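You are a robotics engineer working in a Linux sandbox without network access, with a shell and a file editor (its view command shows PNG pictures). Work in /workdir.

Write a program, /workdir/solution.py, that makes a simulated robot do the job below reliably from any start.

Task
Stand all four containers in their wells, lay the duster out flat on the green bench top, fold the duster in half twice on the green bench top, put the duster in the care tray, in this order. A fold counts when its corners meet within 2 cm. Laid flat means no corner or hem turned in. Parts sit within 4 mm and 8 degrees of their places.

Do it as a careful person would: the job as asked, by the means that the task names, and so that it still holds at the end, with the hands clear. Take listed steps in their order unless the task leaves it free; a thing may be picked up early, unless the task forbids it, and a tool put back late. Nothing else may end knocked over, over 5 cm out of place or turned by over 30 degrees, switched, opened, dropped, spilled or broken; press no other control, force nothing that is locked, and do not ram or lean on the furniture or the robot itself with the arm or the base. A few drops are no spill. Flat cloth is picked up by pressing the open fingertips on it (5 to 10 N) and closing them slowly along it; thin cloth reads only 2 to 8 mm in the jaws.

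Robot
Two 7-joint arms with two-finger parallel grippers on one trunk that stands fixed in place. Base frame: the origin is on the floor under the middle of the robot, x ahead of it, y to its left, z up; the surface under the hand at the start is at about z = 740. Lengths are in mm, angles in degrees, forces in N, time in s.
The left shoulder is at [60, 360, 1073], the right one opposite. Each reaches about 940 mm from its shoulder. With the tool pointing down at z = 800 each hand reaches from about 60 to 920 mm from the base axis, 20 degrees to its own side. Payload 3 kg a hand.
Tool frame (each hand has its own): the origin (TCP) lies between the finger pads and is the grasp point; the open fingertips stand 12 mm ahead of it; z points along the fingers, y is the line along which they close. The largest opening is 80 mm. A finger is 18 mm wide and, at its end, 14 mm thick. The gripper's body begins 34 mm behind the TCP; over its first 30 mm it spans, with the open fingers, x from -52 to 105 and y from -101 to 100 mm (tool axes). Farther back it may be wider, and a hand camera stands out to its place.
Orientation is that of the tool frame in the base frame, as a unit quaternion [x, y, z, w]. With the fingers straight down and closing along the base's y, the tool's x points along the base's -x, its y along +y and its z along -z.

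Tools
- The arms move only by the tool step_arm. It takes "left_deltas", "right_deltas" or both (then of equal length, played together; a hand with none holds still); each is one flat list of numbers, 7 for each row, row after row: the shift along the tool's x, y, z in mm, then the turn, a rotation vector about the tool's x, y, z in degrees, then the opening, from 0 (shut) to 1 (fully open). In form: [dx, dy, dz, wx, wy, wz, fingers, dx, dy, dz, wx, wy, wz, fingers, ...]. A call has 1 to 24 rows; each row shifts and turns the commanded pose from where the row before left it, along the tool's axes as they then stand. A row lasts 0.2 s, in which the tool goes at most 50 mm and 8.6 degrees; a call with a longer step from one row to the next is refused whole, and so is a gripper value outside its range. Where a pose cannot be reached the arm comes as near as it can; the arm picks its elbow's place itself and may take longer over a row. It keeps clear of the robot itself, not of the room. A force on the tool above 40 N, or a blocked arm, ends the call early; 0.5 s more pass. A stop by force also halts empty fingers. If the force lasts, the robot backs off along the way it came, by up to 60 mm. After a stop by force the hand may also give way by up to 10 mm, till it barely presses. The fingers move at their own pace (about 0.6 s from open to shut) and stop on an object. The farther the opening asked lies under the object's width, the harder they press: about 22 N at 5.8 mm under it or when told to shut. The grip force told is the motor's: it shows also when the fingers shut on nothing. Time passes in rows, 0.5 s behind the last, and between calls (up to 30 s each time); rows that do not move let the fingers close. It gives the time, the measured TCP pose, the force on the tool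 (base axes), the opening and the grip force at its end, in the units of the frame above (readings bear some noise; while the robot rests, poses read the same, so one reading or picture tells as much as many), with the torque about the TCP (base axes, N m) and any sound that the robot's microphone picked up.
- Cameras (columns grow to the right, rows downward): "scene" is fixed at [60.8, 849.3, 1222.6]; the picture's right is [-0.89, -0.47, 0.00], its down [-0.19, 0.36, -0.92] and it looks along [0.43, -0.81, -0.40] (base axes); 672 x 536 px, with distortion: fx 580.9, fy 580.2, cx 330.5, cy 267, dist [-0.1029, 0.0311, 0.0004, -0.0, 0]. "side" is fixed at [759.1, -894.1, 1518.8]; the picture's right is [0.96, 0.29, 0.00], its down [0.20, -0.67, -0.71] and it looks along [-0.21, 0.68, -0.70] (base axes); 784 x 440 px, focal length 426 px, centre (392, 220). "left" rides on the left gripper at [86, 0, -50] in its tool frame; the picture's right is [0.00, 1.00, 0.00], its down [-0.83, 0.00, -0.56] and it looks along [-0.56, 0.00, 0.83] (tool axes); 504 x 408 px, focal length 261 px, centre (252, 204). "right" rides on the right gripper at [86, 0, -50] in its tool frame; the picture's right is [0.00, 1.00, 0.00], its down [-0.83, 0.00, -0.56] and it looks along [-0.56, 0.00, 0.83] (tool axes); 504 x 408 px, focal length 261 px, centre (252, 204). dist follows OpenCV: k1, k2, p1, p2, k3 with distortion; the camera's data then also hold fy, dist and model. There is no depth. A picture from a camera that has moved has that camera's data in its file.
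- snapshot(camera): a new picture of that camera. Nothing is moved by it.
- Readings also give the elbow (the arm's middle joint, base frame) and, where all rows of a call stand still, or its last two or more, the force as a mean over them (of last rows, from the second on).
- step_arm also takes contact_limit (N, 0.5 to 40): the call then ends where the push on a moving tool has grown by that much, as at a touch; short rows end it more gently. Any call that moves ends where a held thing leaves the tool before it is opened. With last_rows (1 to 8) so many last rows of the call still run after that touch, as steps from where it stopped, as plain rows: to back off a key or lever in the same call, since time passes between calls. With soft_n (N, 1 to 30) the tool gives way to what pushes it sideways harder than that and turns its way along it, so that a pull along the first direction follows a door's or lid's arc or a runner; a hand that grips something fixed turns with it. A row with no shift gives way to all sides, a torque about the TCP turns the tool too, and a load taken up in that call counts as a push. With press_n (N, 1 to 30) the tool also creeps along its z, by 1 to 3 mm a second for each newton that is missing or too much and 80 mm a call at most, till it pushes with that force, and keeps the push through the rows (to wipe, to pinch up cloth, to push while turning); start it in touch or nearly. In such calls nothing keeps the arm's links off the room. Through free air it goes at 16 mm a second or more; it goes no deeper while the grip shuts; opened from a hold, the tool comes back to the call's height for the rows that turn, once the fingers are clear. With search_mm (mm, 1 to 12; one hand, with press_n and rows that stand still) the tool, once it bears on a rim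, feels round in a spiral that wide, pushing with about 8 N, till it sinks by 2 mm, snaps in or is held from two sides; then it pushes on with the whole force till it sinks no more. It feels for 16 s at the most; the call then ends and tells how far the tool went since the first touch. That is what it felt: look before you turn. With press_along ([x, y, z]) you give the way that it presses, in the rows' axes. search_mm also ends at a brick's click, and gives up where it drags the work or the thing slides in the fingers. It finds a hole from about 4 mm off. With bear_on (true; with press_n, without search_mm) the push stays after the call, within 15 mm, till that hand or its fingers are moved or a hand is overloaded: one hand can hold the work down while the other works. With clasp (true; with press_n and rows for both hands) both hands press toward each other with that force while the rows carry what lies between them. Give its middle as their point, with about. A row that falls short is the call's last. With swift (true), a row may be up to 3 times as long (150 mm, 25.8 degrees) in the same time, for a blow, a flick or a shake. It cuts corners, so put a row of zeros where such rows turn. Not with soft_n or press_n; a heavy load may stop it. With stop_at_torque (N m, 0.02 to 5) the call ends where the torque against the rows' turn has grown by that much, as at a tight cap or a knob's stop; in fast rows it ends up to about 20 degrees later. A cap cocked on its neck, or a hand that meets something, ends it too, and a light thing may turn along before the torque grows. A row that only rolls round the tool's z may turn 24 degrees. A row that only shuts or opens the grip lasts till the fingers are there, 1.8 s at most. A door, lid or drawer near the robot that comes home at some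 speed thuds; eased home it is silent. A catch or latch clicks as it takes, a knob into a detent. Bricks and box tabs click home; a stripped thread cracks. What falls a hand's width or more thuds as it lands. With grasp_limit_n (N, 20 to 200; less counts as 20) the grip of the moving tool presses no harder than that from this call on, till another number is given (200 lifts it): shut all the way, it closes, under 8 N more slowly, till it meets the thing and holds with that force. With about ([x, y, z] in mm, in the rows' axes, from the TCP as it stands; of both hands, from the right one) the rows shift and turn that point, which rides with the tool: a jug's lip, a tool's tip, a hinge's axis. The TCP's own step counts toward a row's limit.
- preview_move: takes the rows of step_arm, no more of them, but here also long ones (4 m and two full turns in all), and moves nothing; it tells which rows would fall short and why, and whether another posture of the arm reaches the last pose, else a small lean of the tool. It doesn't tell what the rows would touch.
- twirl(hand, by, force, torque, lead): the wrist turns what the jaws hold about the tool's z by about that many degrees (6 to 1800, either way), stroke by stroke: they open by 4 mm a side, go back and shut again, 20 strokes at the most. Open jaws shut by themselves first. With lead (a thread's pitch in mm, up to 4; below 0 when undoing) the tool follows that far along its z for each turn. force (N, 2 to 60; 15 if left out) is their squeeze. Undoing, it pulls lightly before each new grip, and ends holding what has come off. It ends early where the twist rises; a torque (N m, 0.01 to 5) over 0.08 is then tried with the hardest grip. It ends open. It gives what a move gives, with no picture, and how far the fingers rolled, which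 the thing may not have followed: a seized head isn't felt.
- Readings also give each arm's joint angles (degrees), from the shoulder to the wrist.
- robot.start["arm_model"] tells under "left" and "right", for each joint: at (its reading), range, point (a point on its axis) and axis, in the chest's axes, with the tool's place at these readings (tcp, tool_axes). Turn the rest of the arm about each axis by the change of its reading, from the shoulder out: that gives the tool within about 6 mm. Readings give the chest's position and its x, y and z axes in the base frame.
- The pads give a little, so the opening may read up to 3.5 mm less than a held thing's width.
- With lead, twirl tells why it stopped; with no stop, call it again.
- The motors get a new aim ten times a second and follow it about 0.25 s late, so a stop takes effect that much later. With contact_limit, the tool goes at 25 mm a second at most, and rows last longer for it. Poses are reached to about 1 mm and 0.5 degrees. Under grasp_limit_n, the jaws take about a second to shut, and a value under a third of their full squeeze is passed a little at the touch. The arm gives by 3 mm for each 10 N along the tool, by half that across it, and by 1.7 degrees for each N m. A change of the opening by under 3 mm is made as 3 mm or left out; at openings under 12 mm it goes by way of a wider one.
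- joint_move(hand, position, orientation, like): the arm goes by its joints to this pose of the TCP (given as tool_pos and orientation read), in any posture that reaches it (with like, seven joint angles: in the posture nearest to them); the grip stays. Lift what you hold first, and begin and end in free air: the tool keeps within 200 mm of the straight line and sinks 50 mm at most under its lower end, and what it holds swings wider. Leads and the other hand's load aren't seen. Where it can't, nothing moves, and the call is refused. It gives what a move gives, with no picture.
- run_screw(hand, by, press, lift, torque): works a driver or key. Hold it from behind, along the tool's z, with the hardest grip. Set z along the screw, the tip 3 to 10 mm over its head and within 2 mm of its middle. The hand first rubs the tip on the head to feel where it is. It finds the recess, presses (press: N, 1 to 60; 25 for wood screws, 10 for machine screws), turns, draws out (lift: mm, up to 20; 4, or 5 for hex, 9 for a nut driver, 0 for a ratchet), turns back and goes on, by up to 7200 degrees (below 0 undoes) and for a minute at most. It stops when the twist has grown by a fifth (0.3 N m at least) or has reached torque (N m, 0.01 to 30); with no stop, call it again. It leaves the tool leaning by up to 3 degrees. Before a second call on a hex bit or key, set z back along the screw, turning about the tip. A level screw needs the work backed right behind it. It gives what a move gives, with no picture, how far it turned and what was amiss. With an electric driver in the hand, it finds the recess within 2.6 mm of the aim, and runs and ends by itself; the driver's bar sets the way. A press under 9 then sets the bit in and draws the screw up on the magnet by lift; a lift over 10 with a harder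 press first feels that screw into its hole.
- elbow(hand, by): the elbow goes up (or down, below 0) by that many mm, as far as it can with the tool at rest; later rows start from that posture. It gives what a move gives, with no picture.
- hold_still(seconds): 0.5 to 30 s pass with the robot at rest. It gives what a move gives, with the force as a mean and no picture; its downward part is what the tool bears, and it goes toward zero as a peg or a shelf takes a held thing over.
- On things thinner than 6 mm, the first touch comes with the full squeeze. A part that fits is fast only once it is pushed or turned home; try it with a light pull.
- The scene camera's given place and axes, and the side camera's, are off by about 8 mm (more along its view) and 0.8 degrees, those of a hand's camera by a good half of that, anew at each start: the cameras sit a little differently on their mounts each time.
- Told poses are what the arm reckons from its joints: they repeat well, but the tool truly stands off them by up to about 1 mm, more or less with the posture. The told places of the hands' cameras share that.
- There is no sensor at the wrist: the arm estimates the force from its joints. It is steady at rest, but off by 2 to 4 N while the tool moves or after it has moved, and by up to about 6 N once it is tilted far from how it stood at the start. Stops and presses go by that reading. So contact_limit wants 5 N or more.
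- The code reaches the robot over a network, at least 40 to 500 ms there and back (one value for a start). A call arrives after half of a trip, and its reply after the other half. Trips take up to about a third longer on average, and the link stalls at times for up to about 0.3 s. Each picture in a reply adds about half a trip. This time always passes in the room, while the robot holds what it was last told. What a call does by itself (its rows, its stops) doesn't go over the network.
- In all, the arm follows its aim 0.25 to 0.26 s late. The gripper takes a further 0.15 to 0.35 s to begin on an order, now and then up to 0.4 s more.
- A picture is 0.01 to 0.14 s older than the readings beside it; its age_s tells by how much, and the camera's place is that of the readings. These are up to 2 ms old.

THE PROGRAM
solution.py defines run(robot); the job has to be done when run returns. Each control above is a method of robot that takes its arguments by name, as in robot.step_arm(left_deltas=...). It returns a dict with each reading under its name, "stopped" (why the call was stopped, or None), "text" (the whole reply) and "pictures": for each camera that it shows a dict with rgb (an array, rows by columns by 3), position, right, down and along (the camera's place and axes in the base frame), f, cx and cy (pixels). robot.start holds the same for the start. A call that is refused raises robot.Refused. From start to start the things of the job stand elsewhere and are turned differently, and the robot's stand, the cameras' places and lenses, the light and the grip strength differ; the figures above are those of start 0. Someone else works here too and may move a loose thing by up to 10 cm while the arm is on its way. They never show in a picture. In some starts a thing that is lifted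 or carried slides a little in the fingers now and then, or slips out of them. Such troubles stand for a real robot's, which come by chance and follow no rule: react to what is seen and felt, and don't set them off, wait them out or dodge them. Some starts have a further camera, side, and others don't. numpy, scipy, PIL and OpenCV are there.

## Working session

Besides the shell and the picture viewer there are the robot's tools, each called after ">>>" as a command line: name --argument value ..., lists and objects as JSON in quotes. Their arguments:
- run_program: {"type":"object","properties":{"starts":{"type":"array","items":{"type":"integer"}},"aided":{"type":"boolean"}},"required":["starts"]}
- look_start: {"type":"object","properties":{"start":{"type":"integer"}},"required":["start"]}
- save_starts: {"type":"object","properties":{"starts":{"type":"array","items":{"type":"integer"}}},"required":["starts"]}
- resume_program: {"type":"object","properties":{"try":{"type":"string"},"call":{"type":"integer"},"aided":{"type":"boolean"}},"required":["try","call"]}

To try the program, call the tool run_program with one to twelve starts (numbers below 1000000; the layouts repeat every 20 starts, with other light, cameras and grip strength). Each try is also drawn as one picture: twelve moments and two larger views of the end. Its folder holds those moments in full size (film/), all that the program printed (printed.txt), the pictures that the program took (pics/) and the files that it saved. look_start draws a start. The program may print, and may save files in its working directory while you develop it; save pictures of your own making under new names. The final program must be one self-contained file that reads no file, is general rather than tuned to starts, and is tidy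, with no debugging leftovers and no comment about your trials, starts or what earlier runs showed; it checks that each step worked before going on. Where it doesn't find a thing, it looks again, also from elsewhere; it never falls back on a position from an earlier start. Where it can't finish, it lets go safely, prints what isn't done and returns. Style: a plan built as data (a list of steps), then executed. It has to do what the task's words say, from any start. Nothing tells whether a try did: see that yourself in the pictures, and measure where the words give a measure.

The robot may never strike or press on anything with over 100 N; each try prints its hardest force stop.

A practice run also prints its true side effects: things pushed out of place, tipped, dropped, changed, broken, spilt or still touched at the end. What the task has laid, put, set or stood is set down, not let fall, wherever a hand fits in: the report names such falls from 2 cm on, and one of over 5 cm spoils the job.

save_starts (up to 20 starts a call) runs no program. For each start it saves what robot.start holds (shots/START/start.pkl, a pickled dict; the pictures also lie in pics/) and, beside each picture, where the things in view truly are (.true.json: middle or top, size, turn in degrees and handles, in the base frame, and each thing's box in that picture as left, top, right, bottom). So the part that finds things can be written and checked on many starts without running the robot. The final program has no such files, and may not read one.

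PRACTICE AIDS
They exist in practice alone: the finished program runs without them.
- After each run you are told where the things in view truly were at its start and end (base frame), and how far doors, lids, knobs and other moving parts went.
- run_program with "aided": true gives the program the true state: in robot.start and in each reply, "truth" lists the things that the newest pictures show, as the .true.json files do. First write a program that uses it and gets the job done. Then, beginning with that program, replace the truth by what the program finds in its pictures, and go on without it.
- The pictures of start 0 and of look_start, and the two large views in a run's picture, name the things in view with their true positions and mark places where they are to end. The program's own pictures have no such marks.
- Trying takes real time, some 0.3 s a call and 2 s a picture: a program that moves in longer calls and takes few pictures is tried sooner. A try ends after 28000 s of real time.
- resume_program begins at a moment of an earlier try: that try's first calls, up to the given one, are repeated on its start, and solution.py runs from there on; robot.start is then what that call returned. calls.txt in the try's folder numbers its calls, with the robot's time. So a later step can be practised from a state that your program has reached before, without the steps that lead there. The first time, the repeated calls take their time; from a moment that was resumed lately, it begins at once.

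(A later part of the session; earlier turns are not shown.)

>>> run_program --starts '[41,42,44,46,52,53,54,55,56,57,58,59]' --aided true

```text
start 41: the program ran to its end; ended at 1373 s after 697 calls; force stops 1, the hardest at 40 N; side effects: none; picture: runs/084_start41/film.png
truly, at the start (base frame, mm): light oil bottle middle [851.0, -31.0, 790.0], turned 176.0 degrees; metal polish pot middle [637.0, 99.0, 766.0], turned 54.0 degrees; grease tub middle [544.0, 158.0, 770.0], turned -142.0 degrees; wax stick middle [774.0, 178.0, 771.0], turned 126.0 degrees; duster middle [619.0, -190.0, 760.0], its own corners [[599.0, -209.0, 741.0], [644.0, -82.0, 760.0], [607.0, -130.0, 815.0], [544.0, -329.0, 741.0]], 28% lying open; green bench top top [710.0, -185.0, 740.0], turned 90.0 degrees; care tray top [604.0, -500.0, 748.0], turned 90.0 degrees; light switch rocker middle [983.0, 100.0, 1193.0], turned to 7.0 degrees (shut -7.0, open 7.0); care tray middle [635.0, -500.0, 754.0], turned -90.0 degrees
truly, at the end (base frame, mm): light oil bottle middle [754.0, -414.0, 798.0], turned 0.0 degrees; metal polish pot middle [755.0, -479.0, 781.0], turned 151.0 degrees; grease tub middle [754.0, -539.0, 778.0], turned 150.0 degrees; wax stick middle [753.0, -591.0, 779.0], turned -68.0 degrees; duster middle [618.0, -190.0, 760.0], its own corners [[599.0, -209.0, 741.0], [643.0, -80.0, 761.0], [608.0, -129.0, 814.0], [544.0, -329.0, 741.0]], 28% lying open; green bench top top [710.0, -185.0, 740.0], turned 90.0 degrees; care tray top [607.0, -499.0, 748.0], turned 90.0 degrees; care tray middle [638.0, -500.0, 754.0], turned -90.0 degrees
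truly, parts that move: light switch rocker turns from -7 (shut) to 7 (open) degrees: 7 at the start, 7 to 7 on the way, 7 at the end; door lever turns from 0 (shut) to 40 (open) degrees: -0 at the start, -0 to -0 on the way, -0 at the end
last done: check the wells and take the hands; setbacks 15; end 1373s real 843s cpu 71

start 42: the program ran to its end; ended at 1243 s after 593 calls; force stops 0; side effects: none; picture: runs/084_start42/film.png
truly, at the start (base frame, mm): light oil bottle middle [724.0, 92.0, 790.0], turned 89.0 degrees; metal polish pot middle [738.0, 249.0, 766.0], turned 177.0 degrees; grease tub middle [628.0, 368.0, 770.0], turned -148.0 degrees; wax stick middle [849.0, 319.0, 771.0], turned 95.0 degrees; duster middle [623.0, -22.0, 762.0], its own corners [[635.0, -32.0, 741.0], [619.0, 79.0, 759.0], [557.0, -14.0, 764.0], [560.0, -130.0, 741.0]], 25% lying open; green bench top top [710.0, -85.0, 740.0], turned 90.0 degrees; care tray top [604.0, -400.0, 748.0], turned 90.0 degrees; care tray middle [635.0, -400.0, 754.0], turned -90.0 degrees
truly, at the end (base frame, mm): light oil bottle middle [728.0, -394.0, 871.0], turned 149.0 degrees; metal polish pot middle [743.0, -401.0, 794.0], turned -46.0 degrees; grease tub middle [751.0, -438.0, 778.0], turned -12.0 degrees; wax stick middle [751.0, -491.0, 779.0], turned 0.0 degrees; duster middle [608.0, -118.0, 762.0], its own corners [[566.0, -92.0, 741.0], [677.0, -49.0, 762.0], [514.0, -50.0, 741.0], [560.0, -158.0, 743.0]], 23% lying open; green bench top top [710.0, -85.0, 740.0], turned 90.0 degrees; care tray top [604.0, -400.0, 748.0], turned 90.0 degrees; care tray middle [635.0, -400.0, 754.0], turned -90.0 degrees
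truly, parts that move: light switch rocker turns from -7 (shut) to 7 (open) degrees: 7 at the start, 7 to 7 on the way, 7 at the end; door lever turns from 0 (shut) to 40 (open) degrees: -0 at the start, -0 to -0 on the way, -0 at the end
last done: stand the polish pot in its well; setbacks 18; end 1243s real 872s cpu 42

start 44: the program ran to its end; ended at 701 s after 399 calls; force stops 0; side effects: none; picture: runs/084_start44/film.png
truly, at the start (base frame, mm): light oil bottle middle [764.0, 28.0, 790.0], turned -125.0 degrees; metal polish pot middle [679.0, 310.0, 766.0], turned -30.0 degrees; grease tub middle [585.0, 169.0, 770.0], turned 25.0 degrees; wax stick middle [575.0, 346.0, 771.0], turned -132.0 degrees; duster middle [690.0, -43.0, 760.0], its own corners [[676.0, -68.0, 741.0], [673.0, 65.0, 742.0], [662.0, -49.0, 817.0], [657.0, -174.0, 741.0]], 23% lying open; green bench top top [660.0, -35.0, 740.0], turned 90.0 degrees; care tray top [554.0, -350.0, 748.0], turned 90.0 degrees; light switch rocker middle [934.0, 250.0, 1193.0], turned to 7.0 degrees (shut -7.0, open 7.0); care tray middle [585.0, -350.0, 754.0], turned -90.0 degrees
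truly, at the end (base frame, mm): light oil bottle middle [701.0, -264.0, 798.0], turned -91.0 degrees; metal polish pot middle [702.0, -327.0, 774.0], turned 54.0 degrees; grease tub middle [701.0, -388.0, 778.0], turned 23.0 degrees; wax stick middle [701.0, -441.0, 779.0], turned -157.0 degrees; duster middle [686.0, -44.0, 758.0], its own corners [[677.0, -68.0, 741.0], [675.0, 68.0, 742.0], [611.0, -52.0, 750.0], [655.0, -174.0, 741.0]], 25% lying open; green bench top top [660.0, -35.0, 740.0], turned 90.0 degrees; care tray top [554.0, -350.0, 748.0], turned 90.0 degrees; care tray middle [585.0, -350.0, 754.0], turned -90.0 degrees
truly, parts that move: light switch rocker turns from -7 (shut) to 7 (open) degrees: 7 at the start, 7 to 7 on the way, 7 at the end; door lever turns from 0 (shut) to 40 (open) degrees: -0 at the start, -0 to -0 on the way, -0 at the end
last done: check the wells and take the hands; setbacks 4; end 701s real 535s cpu 37

start 46: the program ran to its end; ended at 1264 s after 666 calls; force stops 0; side effects: none; picture: runs/084_start46/film.png
truly, at the start (base frame, mm): light oil bottle middle [471.0, 353.0, 790.0], turned -15.0 degrees; metal polish pot middle [719.0, 236.0, 766.0], turned 93.0 degrees; grease tub middle [542.0, 301.0, 770.0], turned 130.0 degrees; wax stick middle [667.0, 89.0, 771.0], turned 21.0 degrees; duster middle [531.0, -43.0, 762.0], its own corners [[536.0, -38.0, 741.0], [556.0, 53.0, 742.0], [479.0, 22.0, 797.0], [476.0, -145.0, 741.0]], 25% lying open; green bench top top [560.0, -35.0, 740.0], turned 90.0 degrees; care tray top [454.0, -350.0, 748.0], turned 90.0 degrees; care tray middle [485.0, -350.0, 754.0], turned -90.0 degrees; light switch rocker middle [834.0, 250.0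, 1193.0], turned to 7.0 degrees (shut -7.0, open 7.0)
truly, at the end (base frame, mm): light oil bottle middle [471.0, 353.0, 790.0], turned -15.0 degrees; metal polish pot middle [461.0, 60.0, 766.0], turned 130.0 degrees; grease tub middle [601.0, -389.0, 778.0], turned -62.0 degrees; wax stick middle [601.0, -441.0, 779.0], turned 112.0 degrees; duster middle [729.0, 16.0, 756.0], its own corners [[665.0, 75.0, 741.0], [755.0, 74.0, 741.0], [689.0, 59.0, 767.0], [656.0, -81.0, 742.0]], 23% lying open; green bench top top [560.0, -35.0, 740.0], turned 90.0 degrees; care tray top [454.0, -350.0, 748.0], turned 90.0 degrees; care tray middle [485.0, -350.0, 754.0], turned -90.0 degrees
truly, parts that move: light switch rocker turns from -7 (shut) to 7 (open) degrees: 7 at the start, 7 to 7 on the way, 7 at the end; door lever turns from 0 (shut) to 40 (open) degrees: -0 at the start, -0 to -0 on the way, -0 at the end
last done: stand the grease tub in its well; setbacks 21; end 1264s real 993s cpu 67

start 52: the program ran to its end; ended at 870 s after 415 calls; force stops 0; side effects: none; picture: runs/084_start52/film.png
truly, at the start (base frame, mm): light oil bottle middle [565.0, 244.0, 790.0], turned -10.0 degrees; metal polish pot middle [367.0, 199.0, 766.0], turned 90.0 degrees; grease tub middle [504.0, 181.0, 770.0], turned -98.0 degrees; wax stick middle [670.0, 98.0, 771.0], turned 121.0 degrees; duster middle [566.0, -59.0, 760.0], its own corners [[560.0, -44.0, 741.0], [535.0, 53.0, 762.0], [498.0, -75.0, 753.0], [533.0, -200.0, 741.0]], 26% lying open; green bench top top [560.0, -85.0, 740.0], turned 90.0 degrees; care tray top [454.0, -400.0, 748.0], turned 90.0 degrees; light switch rocker middle [834.0, 200.0, 1193.0],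 turned to 7.0 degrees (shut -7.0, open 7.0); care tray middle [485.0, -400.0, 754.0], turned -90.0 degrees
truly, at the end (base frame, mm): light oil bottle middle [565.0, 244.0, 790.0], turned -10.0 degrees; metal polish pot middle [824.0, -325.0, 763.0], turned -6.0 degrees; grease tub middle [602.0, -438.0, 778.0], turned 89.0 degrees; wax stick middle [602.0, -491.0, 779.0], turned -43.0 degrees; duster middle [567.0, -59.0, 758.0], its own corners [[561.0, -42.0, 741.0], [535.0, 55.0, 763.0], [492.0, -76.0, 747.0], [533.0, -200.0, 741.0]], 26% lying open; green bench top top [560.0, -85.0, 740.0], turned 90.0 degrees; care tray top [454.0, -400.0, 748.0], turned 90.0 degrees; care tray middle [485.0, -400.0, 754.0], turned -90.0 degrees
truly, parts that move: light switch rocker turns from -7 (shut) to 7 (open) degrees: 7 at the start, 7 to 7 on the way, 7 at the end; door lever turns from 0 (shut) to 40 (open) degrees: -0 at the start, -0 to -0 on the way, -0 at the end
last done: stand the grease tub in its well; setbacks 17; end 870s real 542s cpu 45

start 53: the program ran to its end; ended at 408 s after 254 calls; force stops 0; side effects: none; picture: runs/084_start53/film.png
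truly, at the start (base frame, mm): light oil bottle middle [584.0, 92.0, 790.0], turned 173.0 degrees; metal polish pot middle [498.0, 136.0, 766.0], turned 32.0 degrees; grease tub middle [369.0, 260.0, 770.0], turned -91.0 degrees; wax stick middle [636.0, 242.0, 771.0], turned 171.0 degrees; duster middle [538.0, -154.0, 761.0], its own corners [[529.0, -158.0, 741.0], [509.0, -77.0, 741.0], [490.0, -167.0, 811.0], [546.0, -288.0, 741.0]], 23% lying open; green bench top top [560.0, -135.0, 740.0], turned 90.0 degrees; care tray top [454.0, -450.0, 748.0], turned 90.0 degrees; care tray middle [485.0, -450.0, 754.0], turned -90.0 degrees; door lever middle [872.0, 512.0, 1021.0], turned to -0.0 degrees (shut 0.0, open 40.0)
truly, at the end (base frame, mm): light oil bottle middle [584.0, 92.0, 790.0], turned 173.0 degrees; metal polish pot middle [498.0, 136.0, 766.0], turned 32.0 degrees; grease tub middle [369.0, 260.0, 770.0], turned -91.0 degrees; wax stick middle [776.0, -338.0, 752.0], turned 161.0 degrees; duster middle [538.0, -154.0, 761.0], its own corners [[529.0, -158.0, 741.0], [509.0, -78.0, 741.0], [491.0, -166.0, 811.0], [555.0, -290.0, 741.0]], 23% lying open; green bench top top [560.0, -135.0, 740.0], turned 90.0 degrees; care tray top [454.0, -450.0, 748.0], turned 90.0 degrees; care tray middle [485.0, -450.0, 754.0], turned -90.0 degrees
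truly, parts that move: door lever turns from 0 (shut) to 40 (open) degrees: -0 at the start, -0 to -0 on the way, -0 at the end
last done: survey the bench; setbacks 15; end 408s real 296s cpu 34

start 54: the program ran to its end; ended at 695 s after 326 calls; force stops 0; side effects: ca wax on the floor; picture: runs/084_start54/film.png
truly, at the start (base frame, mm): light oil bottle middle [804.0, 47.0, 790.0], turned 71.0 degrees; metal polish pot middle [594.0, 345.0, 766.0], turned 75.0 degrees; grease tub middle [692.0, 174.0, 770.0], turned 90.0 degrees; wax stick middle [595.0, 140.0, 771.0], turned -168.0 degrees; duster middle [601.0, -16.0, 761.0], its own corners [[586.0, -29.0, 741.0], [628.0, 96.0, 749.0], [541.0, -13.0, 754.0], [539.0, -132.0, 741.0]], 23% lying open; green bench top top [660.0, -35.0, 740.0], turned 90.0 degrees; care tray top [554.0, -350.0, 748.0], turned 90.0 degrees; care tray middle [585.0, -350.0, 754.0], turned -90.0 degrees
truly, at the end (base frame, mm): light oil bottle middle [804.0, 47.0, 790.0], turned 71.0 degrees; metal polish pot middle [594.0, 345.0, 766.0], turned 75.0 degrees; grease tub middle [692.0, 174.0, 770.0], turned 90.0 degrees; wax stick middle [339.0, 12.0, 12.0], turned 39.0 degrees; duster middle [805.0, -34.0, 758.0], its own corners [[790.0, -61.0, 741.0], [742.0, 58.0, 741.0], [747.0, -32.0, 778.0], [796.0, -83.0, 741.0]], 19% lying open; green bench top top [660.0, -35.0, 740.0], turned 90.0 degrees; care tray top [554.0, -350.0, 748.0], turned 90.0 degrees; care tray middle [585.0, -350.0, 754.0], turned -90.0 degrees
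truly, parts that move: door lever turns from 0 (shut) to 40 (open) degrees: -0 at the start, -0 to -0 on the way, -0 at the end
last done: survey the bench; setbacks 15; end 694s real 615s cpu 52

start 55: the program ran to its end; ended at 939 s after 485 calls; force stops 0; side effects: none; picture: runs/084_start55/film.png
truly, at the start (base frame, mm): light oil bottle middle [528.0, 144.0, 790.0], turned 178.0 degrees; metal polish pot middle [598.0, 282.0, 766.0], turned 82.0 degrees; grease tub middle [357.0, 235.0, 770.0], turned 40.0 degrees; wax stick middle [567.0, 208.0, 771.0], turned 13.0 degrees; duster middle [566.0, -62.0, 760.0], its own corners [[561.0, -51.0, 741.0], [587.0, 54.0, 761.0], [498.0, -9.0, 801.0], [509.0, -170.0, 741.0]], 26% lying open; green bench top top [560.0, -35.0, 740.0], turned 90.0 degrees; care tray top [454.0, -350.0, 748.0], turned 90.0 degrees; care tray middle [485.0, -350.0, 754.0], turned -90.0 degrees; light switch rocker middle [834.0, 250.0, 1193.0], turned to 7.0 degrees (shut -7.0, open 7.0)
truly, at the end (base frame, mm): light oil bottle middle [599.0, -266.0, 798.0], turned 27.0 degrees; metal polish pot middle [600.0, -328.0, 774.0], turned 11.0 degrees; grease tub middle [600.0, -390.0, 778.0], turned 160.0 degrees; wax stick middle [600.0, -440.0, 779.0], turned 140.0 degrees; duster middle [566.0, -61.0, 758.0], its own corners [[561.0, -50.0, 741.0], [588.0, 56.0, 761.0], [500.0, 1.0, 778.0], [509.0, -170.0, 741.0]], 27% lying open; green bench top top [560.0, -35.0, 740.0], turned 90.0 degrees; care tray top [453.0, -351.0, 748.0], turned 90.0 degrees; care tray middle [484.0, -351.0, 754.0], turned -90.0 degrees
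truly, parts that move: light switch rocker turns from -7 (shut) to 7 (open) degrees: 7 at the start, 7 to 7 on the way, 7 at the end
last done: check the wells and take the hands; setbacks 7; end 939s real 673s cpu 48

start 56: the program ran to its end; ended at 678 s after 362 calls; force stops 0; side effects: none; picture: runs/084_start56/film.png
truly, at the start (base frame, mm): light oil bottle middle [462.0, 205.0, 790.0], turned -113.0 degrees; metal polish pot middle [534.0, 255.0, 766.0], turned -135.0 degrees; grease tub middle [734.0, 345.0, 770.0], turned 132.0 degrees; wax stick middle [644.0, 131.0, 771.0], turned 141.0 degrees; duster middle [663.0, -36.0, 759.0], its own corners [[655.0, -32.0, 741.0], [654.0, 77.0, 755.0], [632.0, 33.0, 789.0], [617.0, -145.0, 741.0]], 26% lying open; green bench top top [610.0, -85.0, 740.0], turned 90.0 degrees; care tray top [504.0, -400.0, 748.0], turned 90.0 degrees; care tray middle [535.0, -400.0, 754.0], turned -90.0 degrees; light switch rocker middle [883.0, 200.0, 1193.0], turned to 7.0 degrees (shut -7.0, open 7.0)
truly, at the end (base frame, mm): light oil bottle middle [641.0, -314.0, 798.0], turned 132.0 degrees; metal polish pot middle [640.0, -375.0, 774.0], turned -168.0 degrees; grease tub middle [640.0, -436.0, 778.0], turned -126.0 degrees; wax stick middle [642.0, -490.0, 779.0], turned 146.0 degrees; duster middle [664.0, -36.0, 756.0], its own corners [[653.0, -29.0, 741.0], [659.0, 82.0, 751.0], [629.0, 34.0, 781.0], [636.0, -146.0, 741.0]], 25% lying open; green bench top top [610.0, -85.0, 740.0], turned 90.0 degrees; care tray top [494.0, -399.0, 748.0], turned 90.0 degrees; care tray middle [525.0, -399.0, 754.0], turned -90.0 degrees
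truly, parts that move: light switch rocker turns from -7 (shut) to 7 (open) degrees: 7 at the start, 7 to 7 on the way, 7 at the end; door lever turns from 0 (shut) to 40 (open) degrees: -0 at the start, -0 to -0 on the way, -0 at the end
last done: check the wells and take the hands; setbacks 7; end 678s real 514s cpu 35

start 57: the program ran to its end; ended at 621 s after 316 calls; force stops 0; side effects: none; picture: runs/084_start57/film.png
truly, at the start (base frame, mm): light oil bottle middle [515.0, 233.0, 790.0], turned 124.0 degrees; metal polish pot middle [588.0, 290.0, 766.0], turned 101.0 degrees; grease tub middle [404.0, 296.0, 770.0], turned -20.0 degrees; wax stick middle [469.0, 162.0, 771.0], turned -133.0 degrees; duster middle [512.0, -14.0, 760.0], its own corners [[510.0, -19.0, 741.0], [503.0, 103.0, 755.0], [469.0, 46.0, 804.0], [472.0, -126.0, 741.0]], 24% lying open; green bench top top [560.0, -35.0, 740.0], turned 90.0 degrees; care tray top [454.0, -350.0, 748.0], turned 90.0 degrees; care tray middle [485.0, -350.0, 754.0], turned -90.0 degrees
truly, at the end (base frame, mm): light oil bottle middle [601.0, -265.0, 798.0], turned 3.0 degrees; metal polish pot middle [600.0, -327.0, 774.0], turned -39.0 degrees; grease tub middle [601.0, -388.0, 778.0], turned 58.0 degrees; wax stick middle [601.0, -441.0, 779.0], turned 35.0 degrees; duster middle [512.0, -14.0, 754.0], its own corners [[513.0, -14.0, 741.0], [504.0, 101.0, 749.0], [481.0, 52.0, 778.0], [474.0, -132.0, 741.0]], 26% lying open; green bench top top [560.0, -35.0, 740.0], turned 90.0 degrees; care tray top [454.0, -350.0, 748.0], turned 90.0 degrees; care tray middle [485.0, -350.0, 754.0], turned -90.0 degrees
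last done: check the wells and take the hands; setbacks 4; end 621s real 462s cpu 26

start 58: the program ran to its end; ended at 1044 s after 495 calls; force stops 3, the hardest at 44 N; side effects: none; picture: runs/084_start58/film.png
truly, at the start (base frame, mm): light oil bottle middle [756.0, 77.0, 790.0], turned -45.0 degrees; metal polish pot middle [642.0, 225.0, 766.0], turned -124.0 degrees; grease tub middle [446.0, 138.0, 770.0], turned -174.0 degrees; wax stick middle [588.0, -13.0, 771.0], turned 153.0 degrees; duster middle [587.0, -112.0, 762.0], its own corners [[590.0, -110.0, 741.0], [526.0, -20.0, 760.0], [517.0, -166.0, 760.0], [624.0, -250.0, 741.0]], 27% lying open; green bench top top [560.0, -185.0, 740.0], turned 90.0 degrees; care tray top [454.0, -500.0, 748.0], turned 90.0 degrees; care tray middle [485.0, -500.0, 754.0], turned -90.0 degrees; light switch rocker middle [833.0, 100.0, 1193.0], turned to 7.0 degrees (shut -7.0, open 7.0)
truly, at the end (base frame, mm): light oil bottle middle [600.0, -418.0, 798.0], turned -45.0 degrees; metal polish pot middle [597.0, -481.0, 774.0], turned -21.0 degrees; grease tub middle [597.0, -541.0, 778.0], turned -135.0 degrees; wax stick middle [599.0, -594.0, 779.0], turned -134.0 degrees; duster middle [583.0, -97.0, 756.0], its own corners [[662.0, -125.0, 741.0], [621.0, -18.0, 743.0], [465.0, -28.0, 741.0], [524.0, -156.0, 741.0]], 30% lying open; green bench top top [560.0, -185.0, 740.0], turned 90.0 degrees; care tray top [451.0, -502.0, 748.0], turned 90.0 degrees; care tray middle [482.0, -503.0, 754.0], turned -90.0 degrees
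truly, parts that move: light switch rocker turns from -7 (shut) to 7 (open) degrees: 7 at the start, 7 to 7 on the way, 7 at the end; door lever turns from 0 (shut) to 40 (open) degrees: -0 at the start, -0 to -0 on the way, -0 at the end
last done: check the wells and take the hands; setbacks 10; end 1044s real 724s cpu 39

start 59: the program ran to its end; ended at 341 s after 195 calls; force stops 0; side effects: none; picture: runs/084_start59/film.png
truly, at the start (base frame, mm): light oil bottle middle [709.0, -13.0, 790.0], turned 64.0 degrees; metal polish pot middle [676.0, 98.0, 766.0], turned -57.0 degrees; grease tub middle [769.0, 57.0, 770.0], turned -94.0 degrees; wax stick middle [807.0, 155.0, 771.0], turned 132.0 degrees; duster middle [646.0, -227.0, 762.0], its own corners [[643.0, -243.0, 741.0], [623.0, -125.0, 743.0], [610.0, -256.0, 793.0], [647.0, -366.0, 741.0]], 24% lying open; green bench top top [660.0, -185.0, 740.0], turned 90.0 degrees; care tray top [554.0, -500.0, 748.0], turned 90.0 degrees; light switch rocker middle [934.0, 100.0, 1193.0], turned to 7.0 degrees (shut -7.0, open 7.0); care tray middle [585.0, -500.0, 754.0], turned -90.0 degrees
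truly, at the end (base frame, mm): light oil bottle middle [709.0, -13.0, 790.0], turned 64.0 degrees; metal polish pot middle [676.0, 98.0, 766.0], turned -57.0 degrees; grease tub middle [769.0, 57.0, 770.0], turned -94.0 degrees; wax stick middle [437.0, -255.0, 752.0], turned 170.0 degrees; duster middle [645.0, -227.0, 760.0], its own corners [[643.0, -243.0, 741.0], [624.0, -126.0, 743.0], [590.0, -251.0, 758.0], [654.0, -371.0, 741.0]], 24% lying open; care tray top [554.0, -500.0, 748.0], turned 90.0 degrees; care tray middle [585.0, -500.0, 754.0], turned -90.0 degrees
truly, parts that move: light switch rocker turns from -7 (shut) to 7 (open) degrees: 7 at the start, 7 to 7 on the way, 7 at the end; door lever turns from 0 (shut) to 40 (open) degrees: -0 at the start, -0 to -0 on the way, -0 at the end
last done: survey the bench; setbacks 15; end 341s real 245s cpu 25
```

```bash
cd /workdir/runs; for s in 41 42; do echo "=== $s"; grep -n "DROP\|== \|pick \|in well\|touch\|STOP\|drawn" 084_start$s/log.txt | grep -v "on purpose" | cut -c1-170 | sed "s/setback in 'stand the [a-z ]* in its well'/SB/" | awk '/polish pot/{f=1} f' | head -48; done
```

```text
=== 41
378:  951 #483 pick polish pot right [638.7  98.9 778. ] yaw 30 lean 0 True merit 32
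380:  964 #488   touch False [637.6  99.2 778. ] [-1.9, -0.6, -0.2]
382:  974 #493 DROP polish pot block [ 772.2 -429. ]
395: 1007 #509 pick polish pot right [ 752.6 -488.3  786. ] yaw 60 lean 0 True merit 18
397: 1015 #513   touch False [ 752.8 -487.   787.3] [-2.1, -0.6, 0.5]
398: 1020 #515 == SB: the fingers missed the polish pot
410: 1057 #533 pick polish pot right [ 751.3 -490.   786. ] yaw 45 lean 0 True merit 18
412: 1065 #537   touch False [ 749.1 -487.2  786.1] [-1.3, -0.7, 0.1]
413: 1070 #539 == SB: the fingers missed the polish pot
425: 1105 #555 pick polish pot right [ 747.4 -492.3  786. ] yaw 60 lean 0 True merit 18
427: 1114 #559   touch False [ 747.7 -489.3  785.4] [-1.7, -1.4, 0.0]
431: 1126 #568   touch True [ 759.6 -489.1  791.5] [-1.8, -0.4, -0.2]
432: 1128 #569   STOP stopped in row 6 (right hand): it sank and bears again, or is held from two sides; the commanded pose is now t [ 400.   520.3 1058.7] [ 758.  -487.8
433: 1136 #574   in well polish pot True [755.0, -479.0, 781.0] 56 tray [638.0, -500.0, 754.0]
434: 1136 #574 == done: stand the polish pot in its well
437: 1152 #582 pick oil bottle right [852.1 -31.  824. ] yaw 30 lean 21 True merit 11
439: 1159 #586   touch False [851.2 -31.6 823.4] [-1.8, -1.0, 0.1]
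441: 1168 #592   touch False [611.6  41.  823.6] [-2.0, -2.0, 4.5]
445: 1187 #603 pick oil bottle right [612.7  42.2 824. ] yaw 45 lean 0 True merit 32
447: 1199 #608   touch False [611.7  41.6 824.1] [-1.3, -1.4, -0.9]
449: 1208 #613 DROP oil bottle rim [ 657.7 -380.5]
458: 1244 #633 pick oil bottle right [ 645.4 -440.4  767.7] yaw 79 lean 8 False merit 17
460: 1255 #637   touch False [ 644.1 -439.1  767.3] [-0.9, -1.6, 0.1]
462: 1267 #642   touch True [591.   60.3 758.9] [-3.0, -0.8, 0.4]
466: 1290 #654 pick oil bottle left [591.1  32.5 762. ] yaw -90 lean 48 True merit 45
468: 1304 #659   touch False [592.2  24.7 762.1] [4.4, -0.9, 0.0]
470: 1315 #664   touch True [646.6 -17.1 804.9] [2.8, -1.7, -0.8]
475: 1340 #677 pick oil bottle right [651.2 -20.5 824. ] yaw 15 lean 0 True merit 32
477: 1347 #681   touch False [651.2 -19.4 823.7] [-1.7, -0.2, -1.2]
481: 1361 #690   touch True [ 754.4 -412.8  830.7] [-1.9, -1.1, 0.5]
482: 1366 #694   in well oil bottle True [754.0, -414.0, 798.0] 0 tray [638.0, -500.0, 754.0]
483: 1366 #694 == done: stand the oil bottle in its well
484: 1370 #696   in well wax stick True [753.0, -591.0, 779.0] 0 tray [638.0, -500.0, 754.0]
485: 1370 #696   in well grease tub True [754.0, -539.0, 778.0] 0 tray [638.0, -500.0, 754.0]
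486: 1370 #696   in well polish pot True [755.0, -479.0, 781.0] 56 tray [638.0, -500.0, 754.0]
487: 1370 #696   in well oil bottle True [754.0, -414.0, 798.0] 0 tray [638.0, -500.0, 754.0]
488: 1373 #697 == done: check the wells and take the hands away
=== 42
122:  382 #199 pick polish pot left [739.9 249.2 778. ] yaw -30 lean 0 True merit 21
124:  390 #203   touch False [740.4 249.6 778.8] [0.0, 0.3, 0.2]
126:  401 #209   touch True [552.5 120.3 779.1] [1.3, 0.5, 0.4]
130:  409 #215 pick polish pot right [550.6 121.7 778. ] yaw 30 lean 0 True merit 33
132:  423 #220   touch False [550.2 121.1 779.5] [1.6, 0.1, 0.4]
134:  433 #225 DROP polish pot duster [689.9 -87.2]
139:  444 #230 pick polish pot right [683.8 -61.9 778. ] yaw 15 lean 0 True merit 33
141:  458 #235   touch False [681.6 -60.3 777.7] [0.5, -0.3, 1.4]
145:  472 #244   touch False [ 742.4 -402.5  810. ] [2.1, 0.5, 0.5]
146:  478 #248   in well polish pot True [743.0, -401.0, 794.0] 0 tray [635.0, -400.0, 754.0]
147:  478 #248 == done: stand the polish pot in its well
150:  490 #255 pick oil bottle left [725.4  92.7 824. ] yaw -30 lean 0 True merit 21
152:  498 #259   touch False [725.7  92.1 822.9] [0.2, -0.7, 1.8]
154:  508 #265   touch True [551.6 119.1 824. ] [-1.2, 1.4, 0.1]
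158:  521 #275 pick oil bottle right [551.9 120.4 824. ] yaw 30 lean 0 True merit 32
160:  534 #280   touch False [550.3 120.4 824. ] [-1.2, -0.4, 2.7]
162:  545 #285 DROP oil bottle block [ 727.7 -395.2]
172:  586 #305 == SB: the oil bottle is not in sight
184:  659 #335 == SB: the oil bottle is not in sight
193:  700 #355 == SB: the oil bottle is not in sight
205:  775 #385 == SB: the oil bottle is not in sight
214:  819 #405 == SB: the oil bottle is not in sight
221:  853 #416 == SB: the left hand fell short of [ 730. -105.  785.]
223:  857 #418   touch False [ 717.4 -102.   788.8] [0.0, -0.2, 1.5]
231:  896 #437 == SB: the oil bottle is not in sight
245:  972 #470 == SB: the oil bottle is not in sight
253: 1011 #489 == SB: the oil bottle is not in sight
266: 1082 #521 == SB: the oil bottle is not in sight
275: 1124 #541 == SB: the oil bottle is not in sight
287: 1193 #571 == SB: the oil bottle is not in sight
295: 1234 #590 == SB: the oil bottle is not in sight
297: 1243 #593 == not done: stand the oil bottle in its well; check the wells and take the hands away
```

```bash
cd /workdir/runs; for s in 59 53 54; do echo "=== $s"; awk '/DROP/{n=NR} {a[NR]=$0} END{for(i=n;i<=NR;i++) print substr(a[i],1,170)}' 084_start$s/log.txt | grep -v "sight \(grease\|polish\|oil\)" | head -18 ; done; grep -h "drawn" 084*/log.txt; grep -h -B3 -A3 "STOP.*N" 084_start58/log.txt | cut -c1-200 | head -40
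```

```text
=== 59
   82 #54 DROP wax stick rim [ 591.4 -347.7]
   82 #54 == setback in 'stand the wax stick in its well': dropped on purpose
   89 #58   sight wax stick none [437.0, -255.0, 752.0]
   91 #60   sight wax stick [ 439.5 -238.   740. ]  0.86 T [437.0, -255.0, 752.0] 90
   91 #60 pick wax stick right [ 439.5 -238.   782. ] yaw 30 lean 0 True merit 33
   97 #63   again wax stick mid [ 420.7 -247.4  771. ] m 0.49 was 0.86 T [437.0, -255.0, 752.0] tilt 90
   97 #63 == setback in 'stand the wax stick in its well': the wax stick is not where it was
  105 #67 cloth 1 uncover whole 1 area 0.24 L [136.6 126.7] W [184.9 233. ] ang 27.7 stray 28.0 blunt 31.7 hems 0 near [227.1 186. ] T (643,-243,1) (624,-126,3) (590,-251
  110 #69    joint_move right [-4.0, -31.7, -19.9, 149.6, -11.8, 61.0, -75.2] [ 400.4 -519.8 1060.1]
  114 #71   sight wax stick none [437.0, -255.0, 752.0]
  116 #73   sight wax stick [ 439.5 -238.1  740. ]  0.87 T [437.0, -255.0, 752.0] 90
  116 #73 pick wax stick right [ 439.5 -238.1  782. ] yaw 30 lean 0 True merit 33
  123 #76   again wax stick mid [ 421.7 -247.8  771. ] m 0.48 was 0.87 T [437.0, -255.0, 752.0] tilt 90
  123 #76 == setback in 'stand the wax stick in its well': the wax stick is not where it was
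  131 #80   sight wax stick none [437.0, -255.0, 752.0]
  133 #82   sight wax stick [ 438.8 -238.   740. ]  0.87 T [437.0, -255.0, 752.0] 90
  133 #82 pick wax stick right [ 438.8 -238.   782. ] yaw 30 lean 0 True merit 33
  140 #85   again wax stick mid [ 420.7 -247.   771. ] m 0.49 was 0.87 T [437.0, -255.0, 752.0] tilt 90
=== 53
   83 #58 DROP wax stick rim [ 573.1 -330.8]
   83 #58 == setback in 'stand the wax stick in its well': dropped on purpose
   89 #62   sight wax stick none [776.0, -338.0, 752.0]
   92 #64   sight wax stick [ 741.3 -346.3  752. ] LYING 36 0.43 T [776.0, -338.0, 752.0] 90
   98 #67   sight wax stick [ 766.8 -368.7  752. ] LYING 74 0.79 T [776.0, -338.0, 752.0] 90
  103 #71   inspect wax stick mid [ 774.6 -338.   752. ] axis [0.33, 0.94, 0.0] m 0.86 T [776.0, -338.0, 752.0] tilt 90
  103 #71 == setback in 'stand the wax stick in its well': there is no room to take the wax stick
  110 #74    joint_move right [-4.1, -31.7, -19.7, 149.7, -12.0, 61.0, -75.4] [ 400.4 -520.1 1060.5]
  113 #76 cloth 1 uncover whole 1 area 0.22 L [112.7 109.5] W [212.7 210.9] ang 15.2 stray 26.6 blunt 31.4 hems 0 near [217.8 171.8] T (529,-158,1) (509,-78,1) (491,-166,
  120 #79   sight wax stick none [776.0, -338.0, 752.0]
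  123 #81   sight wax stick none [776.0, -338.0, 752.0]
  128 #83    joint_move left [-3.9, -31.8, -20.0, 149.8, -12.1, 60.9, -75.2] [ 399.9  520.3 1059.9]
  132 #85   sight wax stick [ 766.  -368.5  752. ] LYING 72 0.79 T [776.0, -338.0, 752.0] 90
  137 #89   inspect wax stick mid [ 774.8 -337.8  752. ] axis [0.34, 0.94, 0.0] m 0.86 T [776.0, -338.0, 752.0] tilt 90
  137 #89 == setback in 'stand the wax stick in its well': there is no room to take the wax stick
  144 #93   sight wax stick none [776.0, -338.0, 752.0]
  146 #95   sight wax stick [ 759.8 -344.7  752. ] LYING 45 0.41 T [776.0, -338.0, 752.0] 90
  153 #98   sight wax stick [ 766.2 -367.8  752. ] LYING 74 0.80 T [776.0, -338.0, 752.0] 90
=== 54
   60 #38 DROP wax stick rim [ 591.7 -230.2]
   60 #38 == setback in 'stand the wax stick in its well': dropped on purpose
   68 #42   sight wax stick none [568.0, -330.0, 760.0]
   71 #44   sight wax stick none [568.0, -330.0, 760.0]
   78 #47   sight wax stick [ 537.6 -330.8  760. ] LYING -1 0.68 T [568.0, -330.0, 760.0] 90
   85 #51   inspect wax stick mid [ 568.3 -330.6  760. ] axis [-1.0, 0.05, -0.0] m 0.83 T [568.0, -330.0, 760.0] tilt 90
   85 #51 pick wax stick right [ 569.3 -330.6  762.5] yaw -3 lean 0 False merit 32
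   88 #53   again wax stick mid [ 566.9 -330.5  760. ] m 0.85 was 0.83 T [568.0, -330.0, 760.0] tilt 90
   93 #55   touch False [ 569.4 -330.9  763.1] [-1.6, 0.7, 0.8]
   97 #57   picked w 22.6
  105 #60   touch True [520.5  78.8 754.9] [-0.7, 0.0, 1.6]
  110 #64   set down [520.4  80.  754.5] yaw 120
  116 #66    joint_move right [-4.2, -32.0, -19.7, 149.9, -12.1, 60.8, -75.1] [ 399.7 -520.3 1060.3]
  119 #68   sight wax stick [536.   51.3 752. ] LYING 119 0.78 T [520.0, 78.0, 752.0] 90
  125 #72   inspect wax stick mid [521.1  77.9 752. ] axis [0.49, -0.87, -0.0] m 0.87 T [520.0, 78.0, 752.0] tilt 90
  125 #72 pick wax stick right [532.8  57.  759. ] yaw -61 lean 46 True merit 55
  133 #75   again wax stick mid [521.9  76.  752. ] m 0.88 was 0.87 T [520.0, 78.0, 752.0] tilt 90
  138 #77   touch False [534.3  56.  758.3] [-1.1, 1.0, 0.8]
  585 #331   drawn clear [ 397.9 -519.2 1059.8] [ 503.7 -313.7  903.5]
  186 #109   drawn clear [ 512.9 -286.7  890.7] [ 399.4  519.1 1060.2]
  218 #126   drawn clear [ 488.4 -299.1  891. ] [ 400.3  519.4 1059.5]
  528 #281   drawn clear [ 539.8 -435.9  900.3] [ 399.1  518.4 1057.8]
  521 #252   picked w 27.7
  525 #254   held seat [-40.7 -11.4  42. ] foot-tcp [ 11.1  40.7 -44.8] mid [ 612.4 -493.8  890.2] T [601.0, -549.0, 909.0] 1 well [ 600.2 -536.1] lift -0.3 share 0.91
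  527 #256   held seat [-40.7 -11.4  42. ] foot-tcp [ 11.   40.7 -44.3] mid [ 600.5 -535.9  828.7] T [589.0, -591.0, 847.0] 1 well [ 600.1 -535. ] lift -0.2 share 0.86
  531 #258   STOP stopped in row 3 (right hand): the force on the tool passed its limit at 43 N (the readings are from after the [ 401.8  520.8 1061.4] [ 592.7 -577.2  835.3]
  532 #260   held seat [-40.7 -11.4  42. ] foot-tcp [ 11.   40.8 -54.9] mid [ 611.  -493.2  877.6] T [600.0, -549.0, 907.0] 0 well [ 600.4 -535.7] lift -0.3 share 0.92
  535 #262   held seat [-40.7 -11.4  42. ] foot-tcp [ 11.4  40.6 -43.5] mid [ 600.5 -536.   839.3] T [589.0, -591.0, 857.0] 0 well [ 600.  -535.2] lift -0.3 share 0.81
  538 #264   STOP stopped in row 3 (right hand): the force on the tool passed its limit at 44 N (the readings are from after the [ 401.7  520.8 1061.4] [ 592.6 -578.3  835.2]
  540 #266   held seat [-40.7 -11.4  42. ] foot-tcp [ 11.1  40.8 -55. ] mid [ 610.8 -493.4  877.2] T [600.0, -549.0, 907.0] 0 well [ 600.3 -535.8] lift -0.5 share 0.92
  542 #268   held seat [-40.7 -11.4  42. ] foot-tcp [ 11.4  40.7 -43. ] mid [ 600.7 -536.4  839.7] T [589.0, -592.0, 857.0] 0 well [ 599.9 -535.2] lift -0.5 share 0.87
  546 #270   STOP stopped in row 3 (right hand): the force on the tool passed its limit at 43 N (the readings are from after the [ 401.8  520.8 1061.3] [ 591.7 -577.9  835.3]
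  548 #271   STOP stopped in row 7 (right hand): the held thing left the tool; the commanded pose is now the measured one [ 401.8  521.4 1061.2] [ 622.5 -333.2  862.9]
  548 #271 == setback in 'stand the grease tub in its well': stopped in row 7 (right hand): the held thing left the tool; the commanded pose is now the measured one
  556 #275 cloth 3 uncover whole 1 area 0.30 L [183.5 183.6] W [155.1 182.7] ang -44.0 stray 18.9 blunt 24.0 hems 0 near [266.3 366.3] T (666,-124,1) (636,-12,1) (594,-30,1) (647,-173,1) sides [116.  
```

```bash
cd /workdir/runs; sed -n 134,147p 084_start42/log.txt | cut -c1-200; echo; grep -B12 -m1 "seat \[-40.7" 084_start58/log.txt | cut -c1-200; echo; grep -A12 "#77 " 084_start54/log.txt | cut -c1-200; echo; sed -n 413,434p 084_start41/log.txt | grep -v "sight oil" | cut -c1-200
```

```text
  433 #225 DROP polish pot duster [689.9 -87.2]
  433 #225 == setback in 'stand the polish pot in its well': dropped on purpose
  440 #228    joint_move right [-4.0, -31.7, -20.0, 149.6, -11.7, 61.1, -75.6] [ 400.4 -520.1 1060.4]
  444 #230   sight polish pot [683.8 -61.9 740. ]  0.80 T [683.0, -61.0, 766.0] 
  444 #230   sight oil bottle [728.5  87.7 740. ]  0.72 T [724.0, 92.0, 790.0] 
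  444 #230 pick polish pot right [683.8 -61.9 778. ] yaw 15 lean 0 True merit 33
  453 #233   again polish pot mid [682.5 -61.1 766.5] m 0.88 was 0.80 T [683.0, -61.0, 766.0] tilt 0
  458 #235   touch False [681.6 -60.3 777.7] [0.5, -0.3, 1.4]
  463 #238   picked w 45.4
  466 #240   held seat [-26.8  -9.4  38.2] foot-tcp [  9.8  26.4 -66. ] mid [ 762.9 -348.4  862.4] T [752.0, -374.0, 889.0] 1 well [ 751.3 -375.5] lift -1.4 share 0.87
  468 #242   held seat [-26.8  -9.4  38.2] foot-tcp [  8.9  26.8 -67.3] mid [ 750.  -375.4  822.7] T [741.0, -402.0, 852.0] 0 well [ 751.5 -375.6] lift -1.0 share 1.04
  472 #244   touch False [ 742.4 -402.5  810. ] [2.1, 0.5, 0.5]
  478 #248   in well polish pot True [743.0, -401.0, 794.0] 0 tray [635.0, -400.0, 754.0]
  478 #248 == done: stand the polish pot in its well

  496 #237   sight oil bottle [ 682.9 -195.5  740. ]  0.55 T [463.0, 59.0, 790.0] 
  500 #239   sight grease tub [ 709.3 -110.4  740. ]  0.53 T [701.0, -111.0, 786.0] 3
  500 #239   sight polish pot [641.6 227.6 740. ]  0.98 T [642.0, 225.0, 766.0] 
  500 #239   sight oil bottle [ 673.6 -189.5  756.5] LYING 72 0.53 T [463.0, 59.0, 790.0] 
  503 #241   sight grease tub [ 714.7 -115.9  740. ]  0.55 T [701.0, -111.0, 786.0] 3
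  503 #241   sight polish pot none [642.0, 225.0, 766.0]
  503 #241   sight oil bottle [466.3  60.1 740. ]  0.71 T [463.0, 59.0, 790.0] 
  508 #245   inspect grease tub mid [718.  -96.4 770. ] axis [0.0, 0.0, 1.0] m 0.58 T [701.0, -111.0, 786.0] tilt 3
  508 #245 pick grease tub right [718.  -96.4 782. ] yaw 0 lean 0 True merit 32
  511 #247   again grease tub mid [ 711.4 -110.3  770. ] m 0.77 was 0.58 T [701.0, -111.0, 786.0] tilt 3
  517 #249   touch False [ 711.2 -110.1  781.9] [2.1, 0.3, 2.6]
  521 #252   picked w 27.7
  525 #254   held seat [-40.7 -11.4  42. ] foot-tcp [ 11.1  40.7 -44.8] mid [ 612.4 -493.8  890.2] T [601.0, -549.0, 909.0] 1 well [ 600.2 -536.1] lift -0.3 share 0.91

  138 #77   touch False [534.3  56.  758.3] [-1.1, 1.0, 0.8]
  142 #79   STOP stopped in row 5 (right hand): the held thing left the tool; the commanded pose is now the measured one [ 399.5  519.1 1062.1] [533.7  54.9 862.6]
  142 #79 == setback in 'stand the wax stick in its well': stopped in row 5 (right hand): the held thing left the tool; the commanded pose is now the measured one
  152 #83 cloth 1 uncover whole 1 area 0.23 L [126.6 138.7] W [205. 204.] ang -49.8 stray 19.3 blunt 25.5 hems 0 near [114.9 235.8] T (587,-27,1) (631,98,7) (527,-24,11) (540,-118,1) sides [133. 160. 
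  159 #86   sight wax stick none [339.0, 12.0, 12.0]
  159 #86   sight grease tub [693.3 173.5 740. ]  0.80 T [692.0, 174.0, 770.0] 
  159 #86   sight polish pot [594.1 345.6 740. ]  0.95 T [594.0, 345.0, 766.0] 
  159 #86   sight oil bottle [805.7  46.1 740. ]  0.80 T [804.0, 47.0, 790.0] 
  161 #88   sight wax stick none [339.0, 12.0, 12.0]
  161 #88   sight grease tub [693.3 173.2 740. ]  0.78 T [692.0, 174.0, 770.0] 
  161 #88   sight polish pot [594.3 345.7 740. ]  0.95 T [594.0, 345.0, 766.0] 
  161 #88   sight oil bottle [806.3  45.7 740. ]  0.59 T [804.0, 47.0, 790.0] 
  169 #91   sight wax stick none [339.0, 12.0, 12.0]

 1070 #539 == setback in 'stand the polish pot in its well': the fingers missed the polish pot
 1078 #542    joint_move right [-4.2, -31.8, -19.9, 149.8, -11.6, 60.8, -75.4] [ 399.7 -520.2 1059.8]
 1081 #544   sight polish pot none [750.0, -481.0, 782.0]
 1083 #546   sight polish pot none [750.0, -481.0, 782.0]
 1091 #549   sight polish pot none [750.0, -481.0, 782.0]
 1099 #552   sight polish pot none [750.0, -481.0, 782.0]
 1105 #555   sight polish pot [ 747.4 -492.3  748. ]  0.84 T [750.0, -481.0, 782.0] 51
 1105 #555 pick polish pot right [ 747.4 -492.3  786. ] yaw 60 lean 0 True merit 18
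 1109 #557   again polish pot mid [ 747.6 -488.7  774.5] m 0.83 was 0.84 T [750.0, -481.0, 782.0] tilt 51
 1114 #559   touch False [ 747.7 -489.3  785.4] [-1.7, -1.4, 0.0]
 1118 #562   picked w 47.5
 1120 #564   held seat [-15.6   6.4  37.3] foot-tcp [ -6.2  15.5 -35.4] mid [ 744.3 -458.8  890.3] T [750.0, -467.0, 896.0] 48 well [ 753.5 -474.8] lift -2.5 share 1.00
 1122 #566   held seat [-15.6   6.4  37.3] foot-tcp [ -6.5  15.4 -30.5] mid [ 753.  -475.1  830.3] T [759.0, -483.0, 831.0] 48 well [ 753.6 -474.2] lift -2.6 share 0.99
 1126 #568   touch True [ 759.6 -489.1  791.5] [-1.8, -0.4, -0.2]
 1128 #569   STOP stopped in row 6 (right hand): it sank and bears again, or is held from two sides; the commanded pose is now t [ 400.   520.3 1058.7] [ 758.  -487.8  783.7]
 1136 #574   in well polish pot True [755.0, -479.0, 781.0] 56 tray [638.0, -500.0, 754.0]
 1136 #574 == done: stand the polish pot in its well
```

```bash
cd /workdir; cat dev/pick.py; cat dev/wax.py | head -30; python3 dev/pick.py 3 504 084:42:s233,s237,s240 084:58:s248,s251,s253 084:41:s558,s562,s574 2>&1 | tail -3; ls runs/084_start42/s2[345]*.png runs/084_start58/s2[45]*.png runs/084_start41/s5[567]*.png
```

```text
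import sys,glob
from PIL import Image, ImageDraw
# pick.py ncols size run:start:n,n,n ...
n,S=int(sys.argv[1]),int(sys.argv[2]); ims=[]
for a in sys.argv[3:]:
    r,s,ks=a.split(':')
    for k in ks.split(','):
        f=f'/workdir/runs/{int(r):03d}_start{s}/'+(f'd{int(k):02d}.png' if k[0].isdigit() else k+'.png')
        im=Image.open(glob.glob(f)[0]).convert('RGB'); im=im.resize((S*im.width//im.height,S),Image.LANCZOS); ImageDraw.Draw(im).text((3,3),f'{s}:{k}',fill=(255,0,0)); ims.append(im)
rows=[ims[i:i+n] for i in range(0,len(ims),n)]
M=Image.new('RGB',(max(sum(i.width for i in r) for r in rows),S*len(rows)))
for y,r in enumerate(rows):
    x=0
    for im in r: M.paste(im,(x,y*S)); x+=im.width
M.save('/workdir/dev/v.png')
import pickle,sys,glob,re
from PIL import Image
src=''.join(open(f).read() for f in sorted(glob.glob('/workdir/src/[a-z]_*.py'))); exec(src)
def load(f):
    p,h,m,t,tr=pickle.load(open(f+'.pkl','rb')); p=dict(p,rgb=np.array(Image.open(f+'.png').convert('RGB'))); return View(p,m[h],t[h]),tr
def unwrap(view,seen,c):
    angles=np.radians(np.arange(-70,70.1,1.2)); hs=np.arange(41,21,-.25)
    to=view.place-seen.foot; to=unit(to-seen.axis*(to@seen.axis)); right=np.cross(seen.axis,to)
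    P=seen.foot+hs[:,None,None]*seen.axis+c.radius*(np.cos(angles)[:,None]*to+np.sin(angles)[:,None]*right)
    return view.sample(view.rgb,view.project(P))
if __name__=='__main__':
    ims=[]
    for f in ['071_start0/s102','071_start0/s116','071_start0/s137','071_start0/s175','071_start0/s051','071_start0/s157','071_start0/s068','071_start0/s032']:
        v,tr=load('/workdir/runs/'+f); s=find_container(v,CONTAINERS[0],748 if f[-3:] in('175','068') else 740)
        ims.append(cv2.resize(unwrap(v,s,CONTAINERS[0]).clip(0,255).astype(np.uint8),None,fx=4,fy=4,interpolation=cv2.INTER_LINEAR))
    Image.fromarray(np.vstack([np.hstack(ims[:4]),np.hstack(ims[4:])])).save('/workdir/dev/v.png'); print(ims[0].shape)
    im=Image.open(glob.glob(f)[0]).convert('RGB'); im=im.resize((S*im.width//im.height,S),Image.LANCZOS); ImageDraw.Draw(im).text((3,3),f'{s}:{k}',fill=(255,0,0)); ims.append(im)
                  ~~~~~~~~~~~~^^^
IndexError: list index out of range
runs/084_start41/s552.png
runs/084_start41/s555.png
runs/084_start41/s557.png
runs/084_start41/s561.png
runs/084_start41/s564.png
runs/084_start41/s566.png
runs/084_start41/s574.png
runs/084_start41/s577.png
runs/084_start42/s230.png
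runs/084_start42/s233.png
runs/084_start42/s237.png
runs/084_start42/s240.png
runs/084_start42/s242.png
runs/084_start42/s248.png
runs/084_start42/s251.png
runs/084_start42/s253.png
runs/084_start42/s255.png
runs/084_start42/s257.png
runs/084_start58/s241.png
runs/084_start58/s243.png
runs/084_start58/s245.png
runs/084_start58/s247.png
runs/084_start58/s251.png
runs/084_start58/s254.png
runs/084_start58/s256.png
```

```bash
cd /workdir; python3 dev/pick.py 3 400 084:42:s237,s240,s248 084:58:s247,s251,s254 084:41:s561,s564,s574
```

```text
(no output)
```

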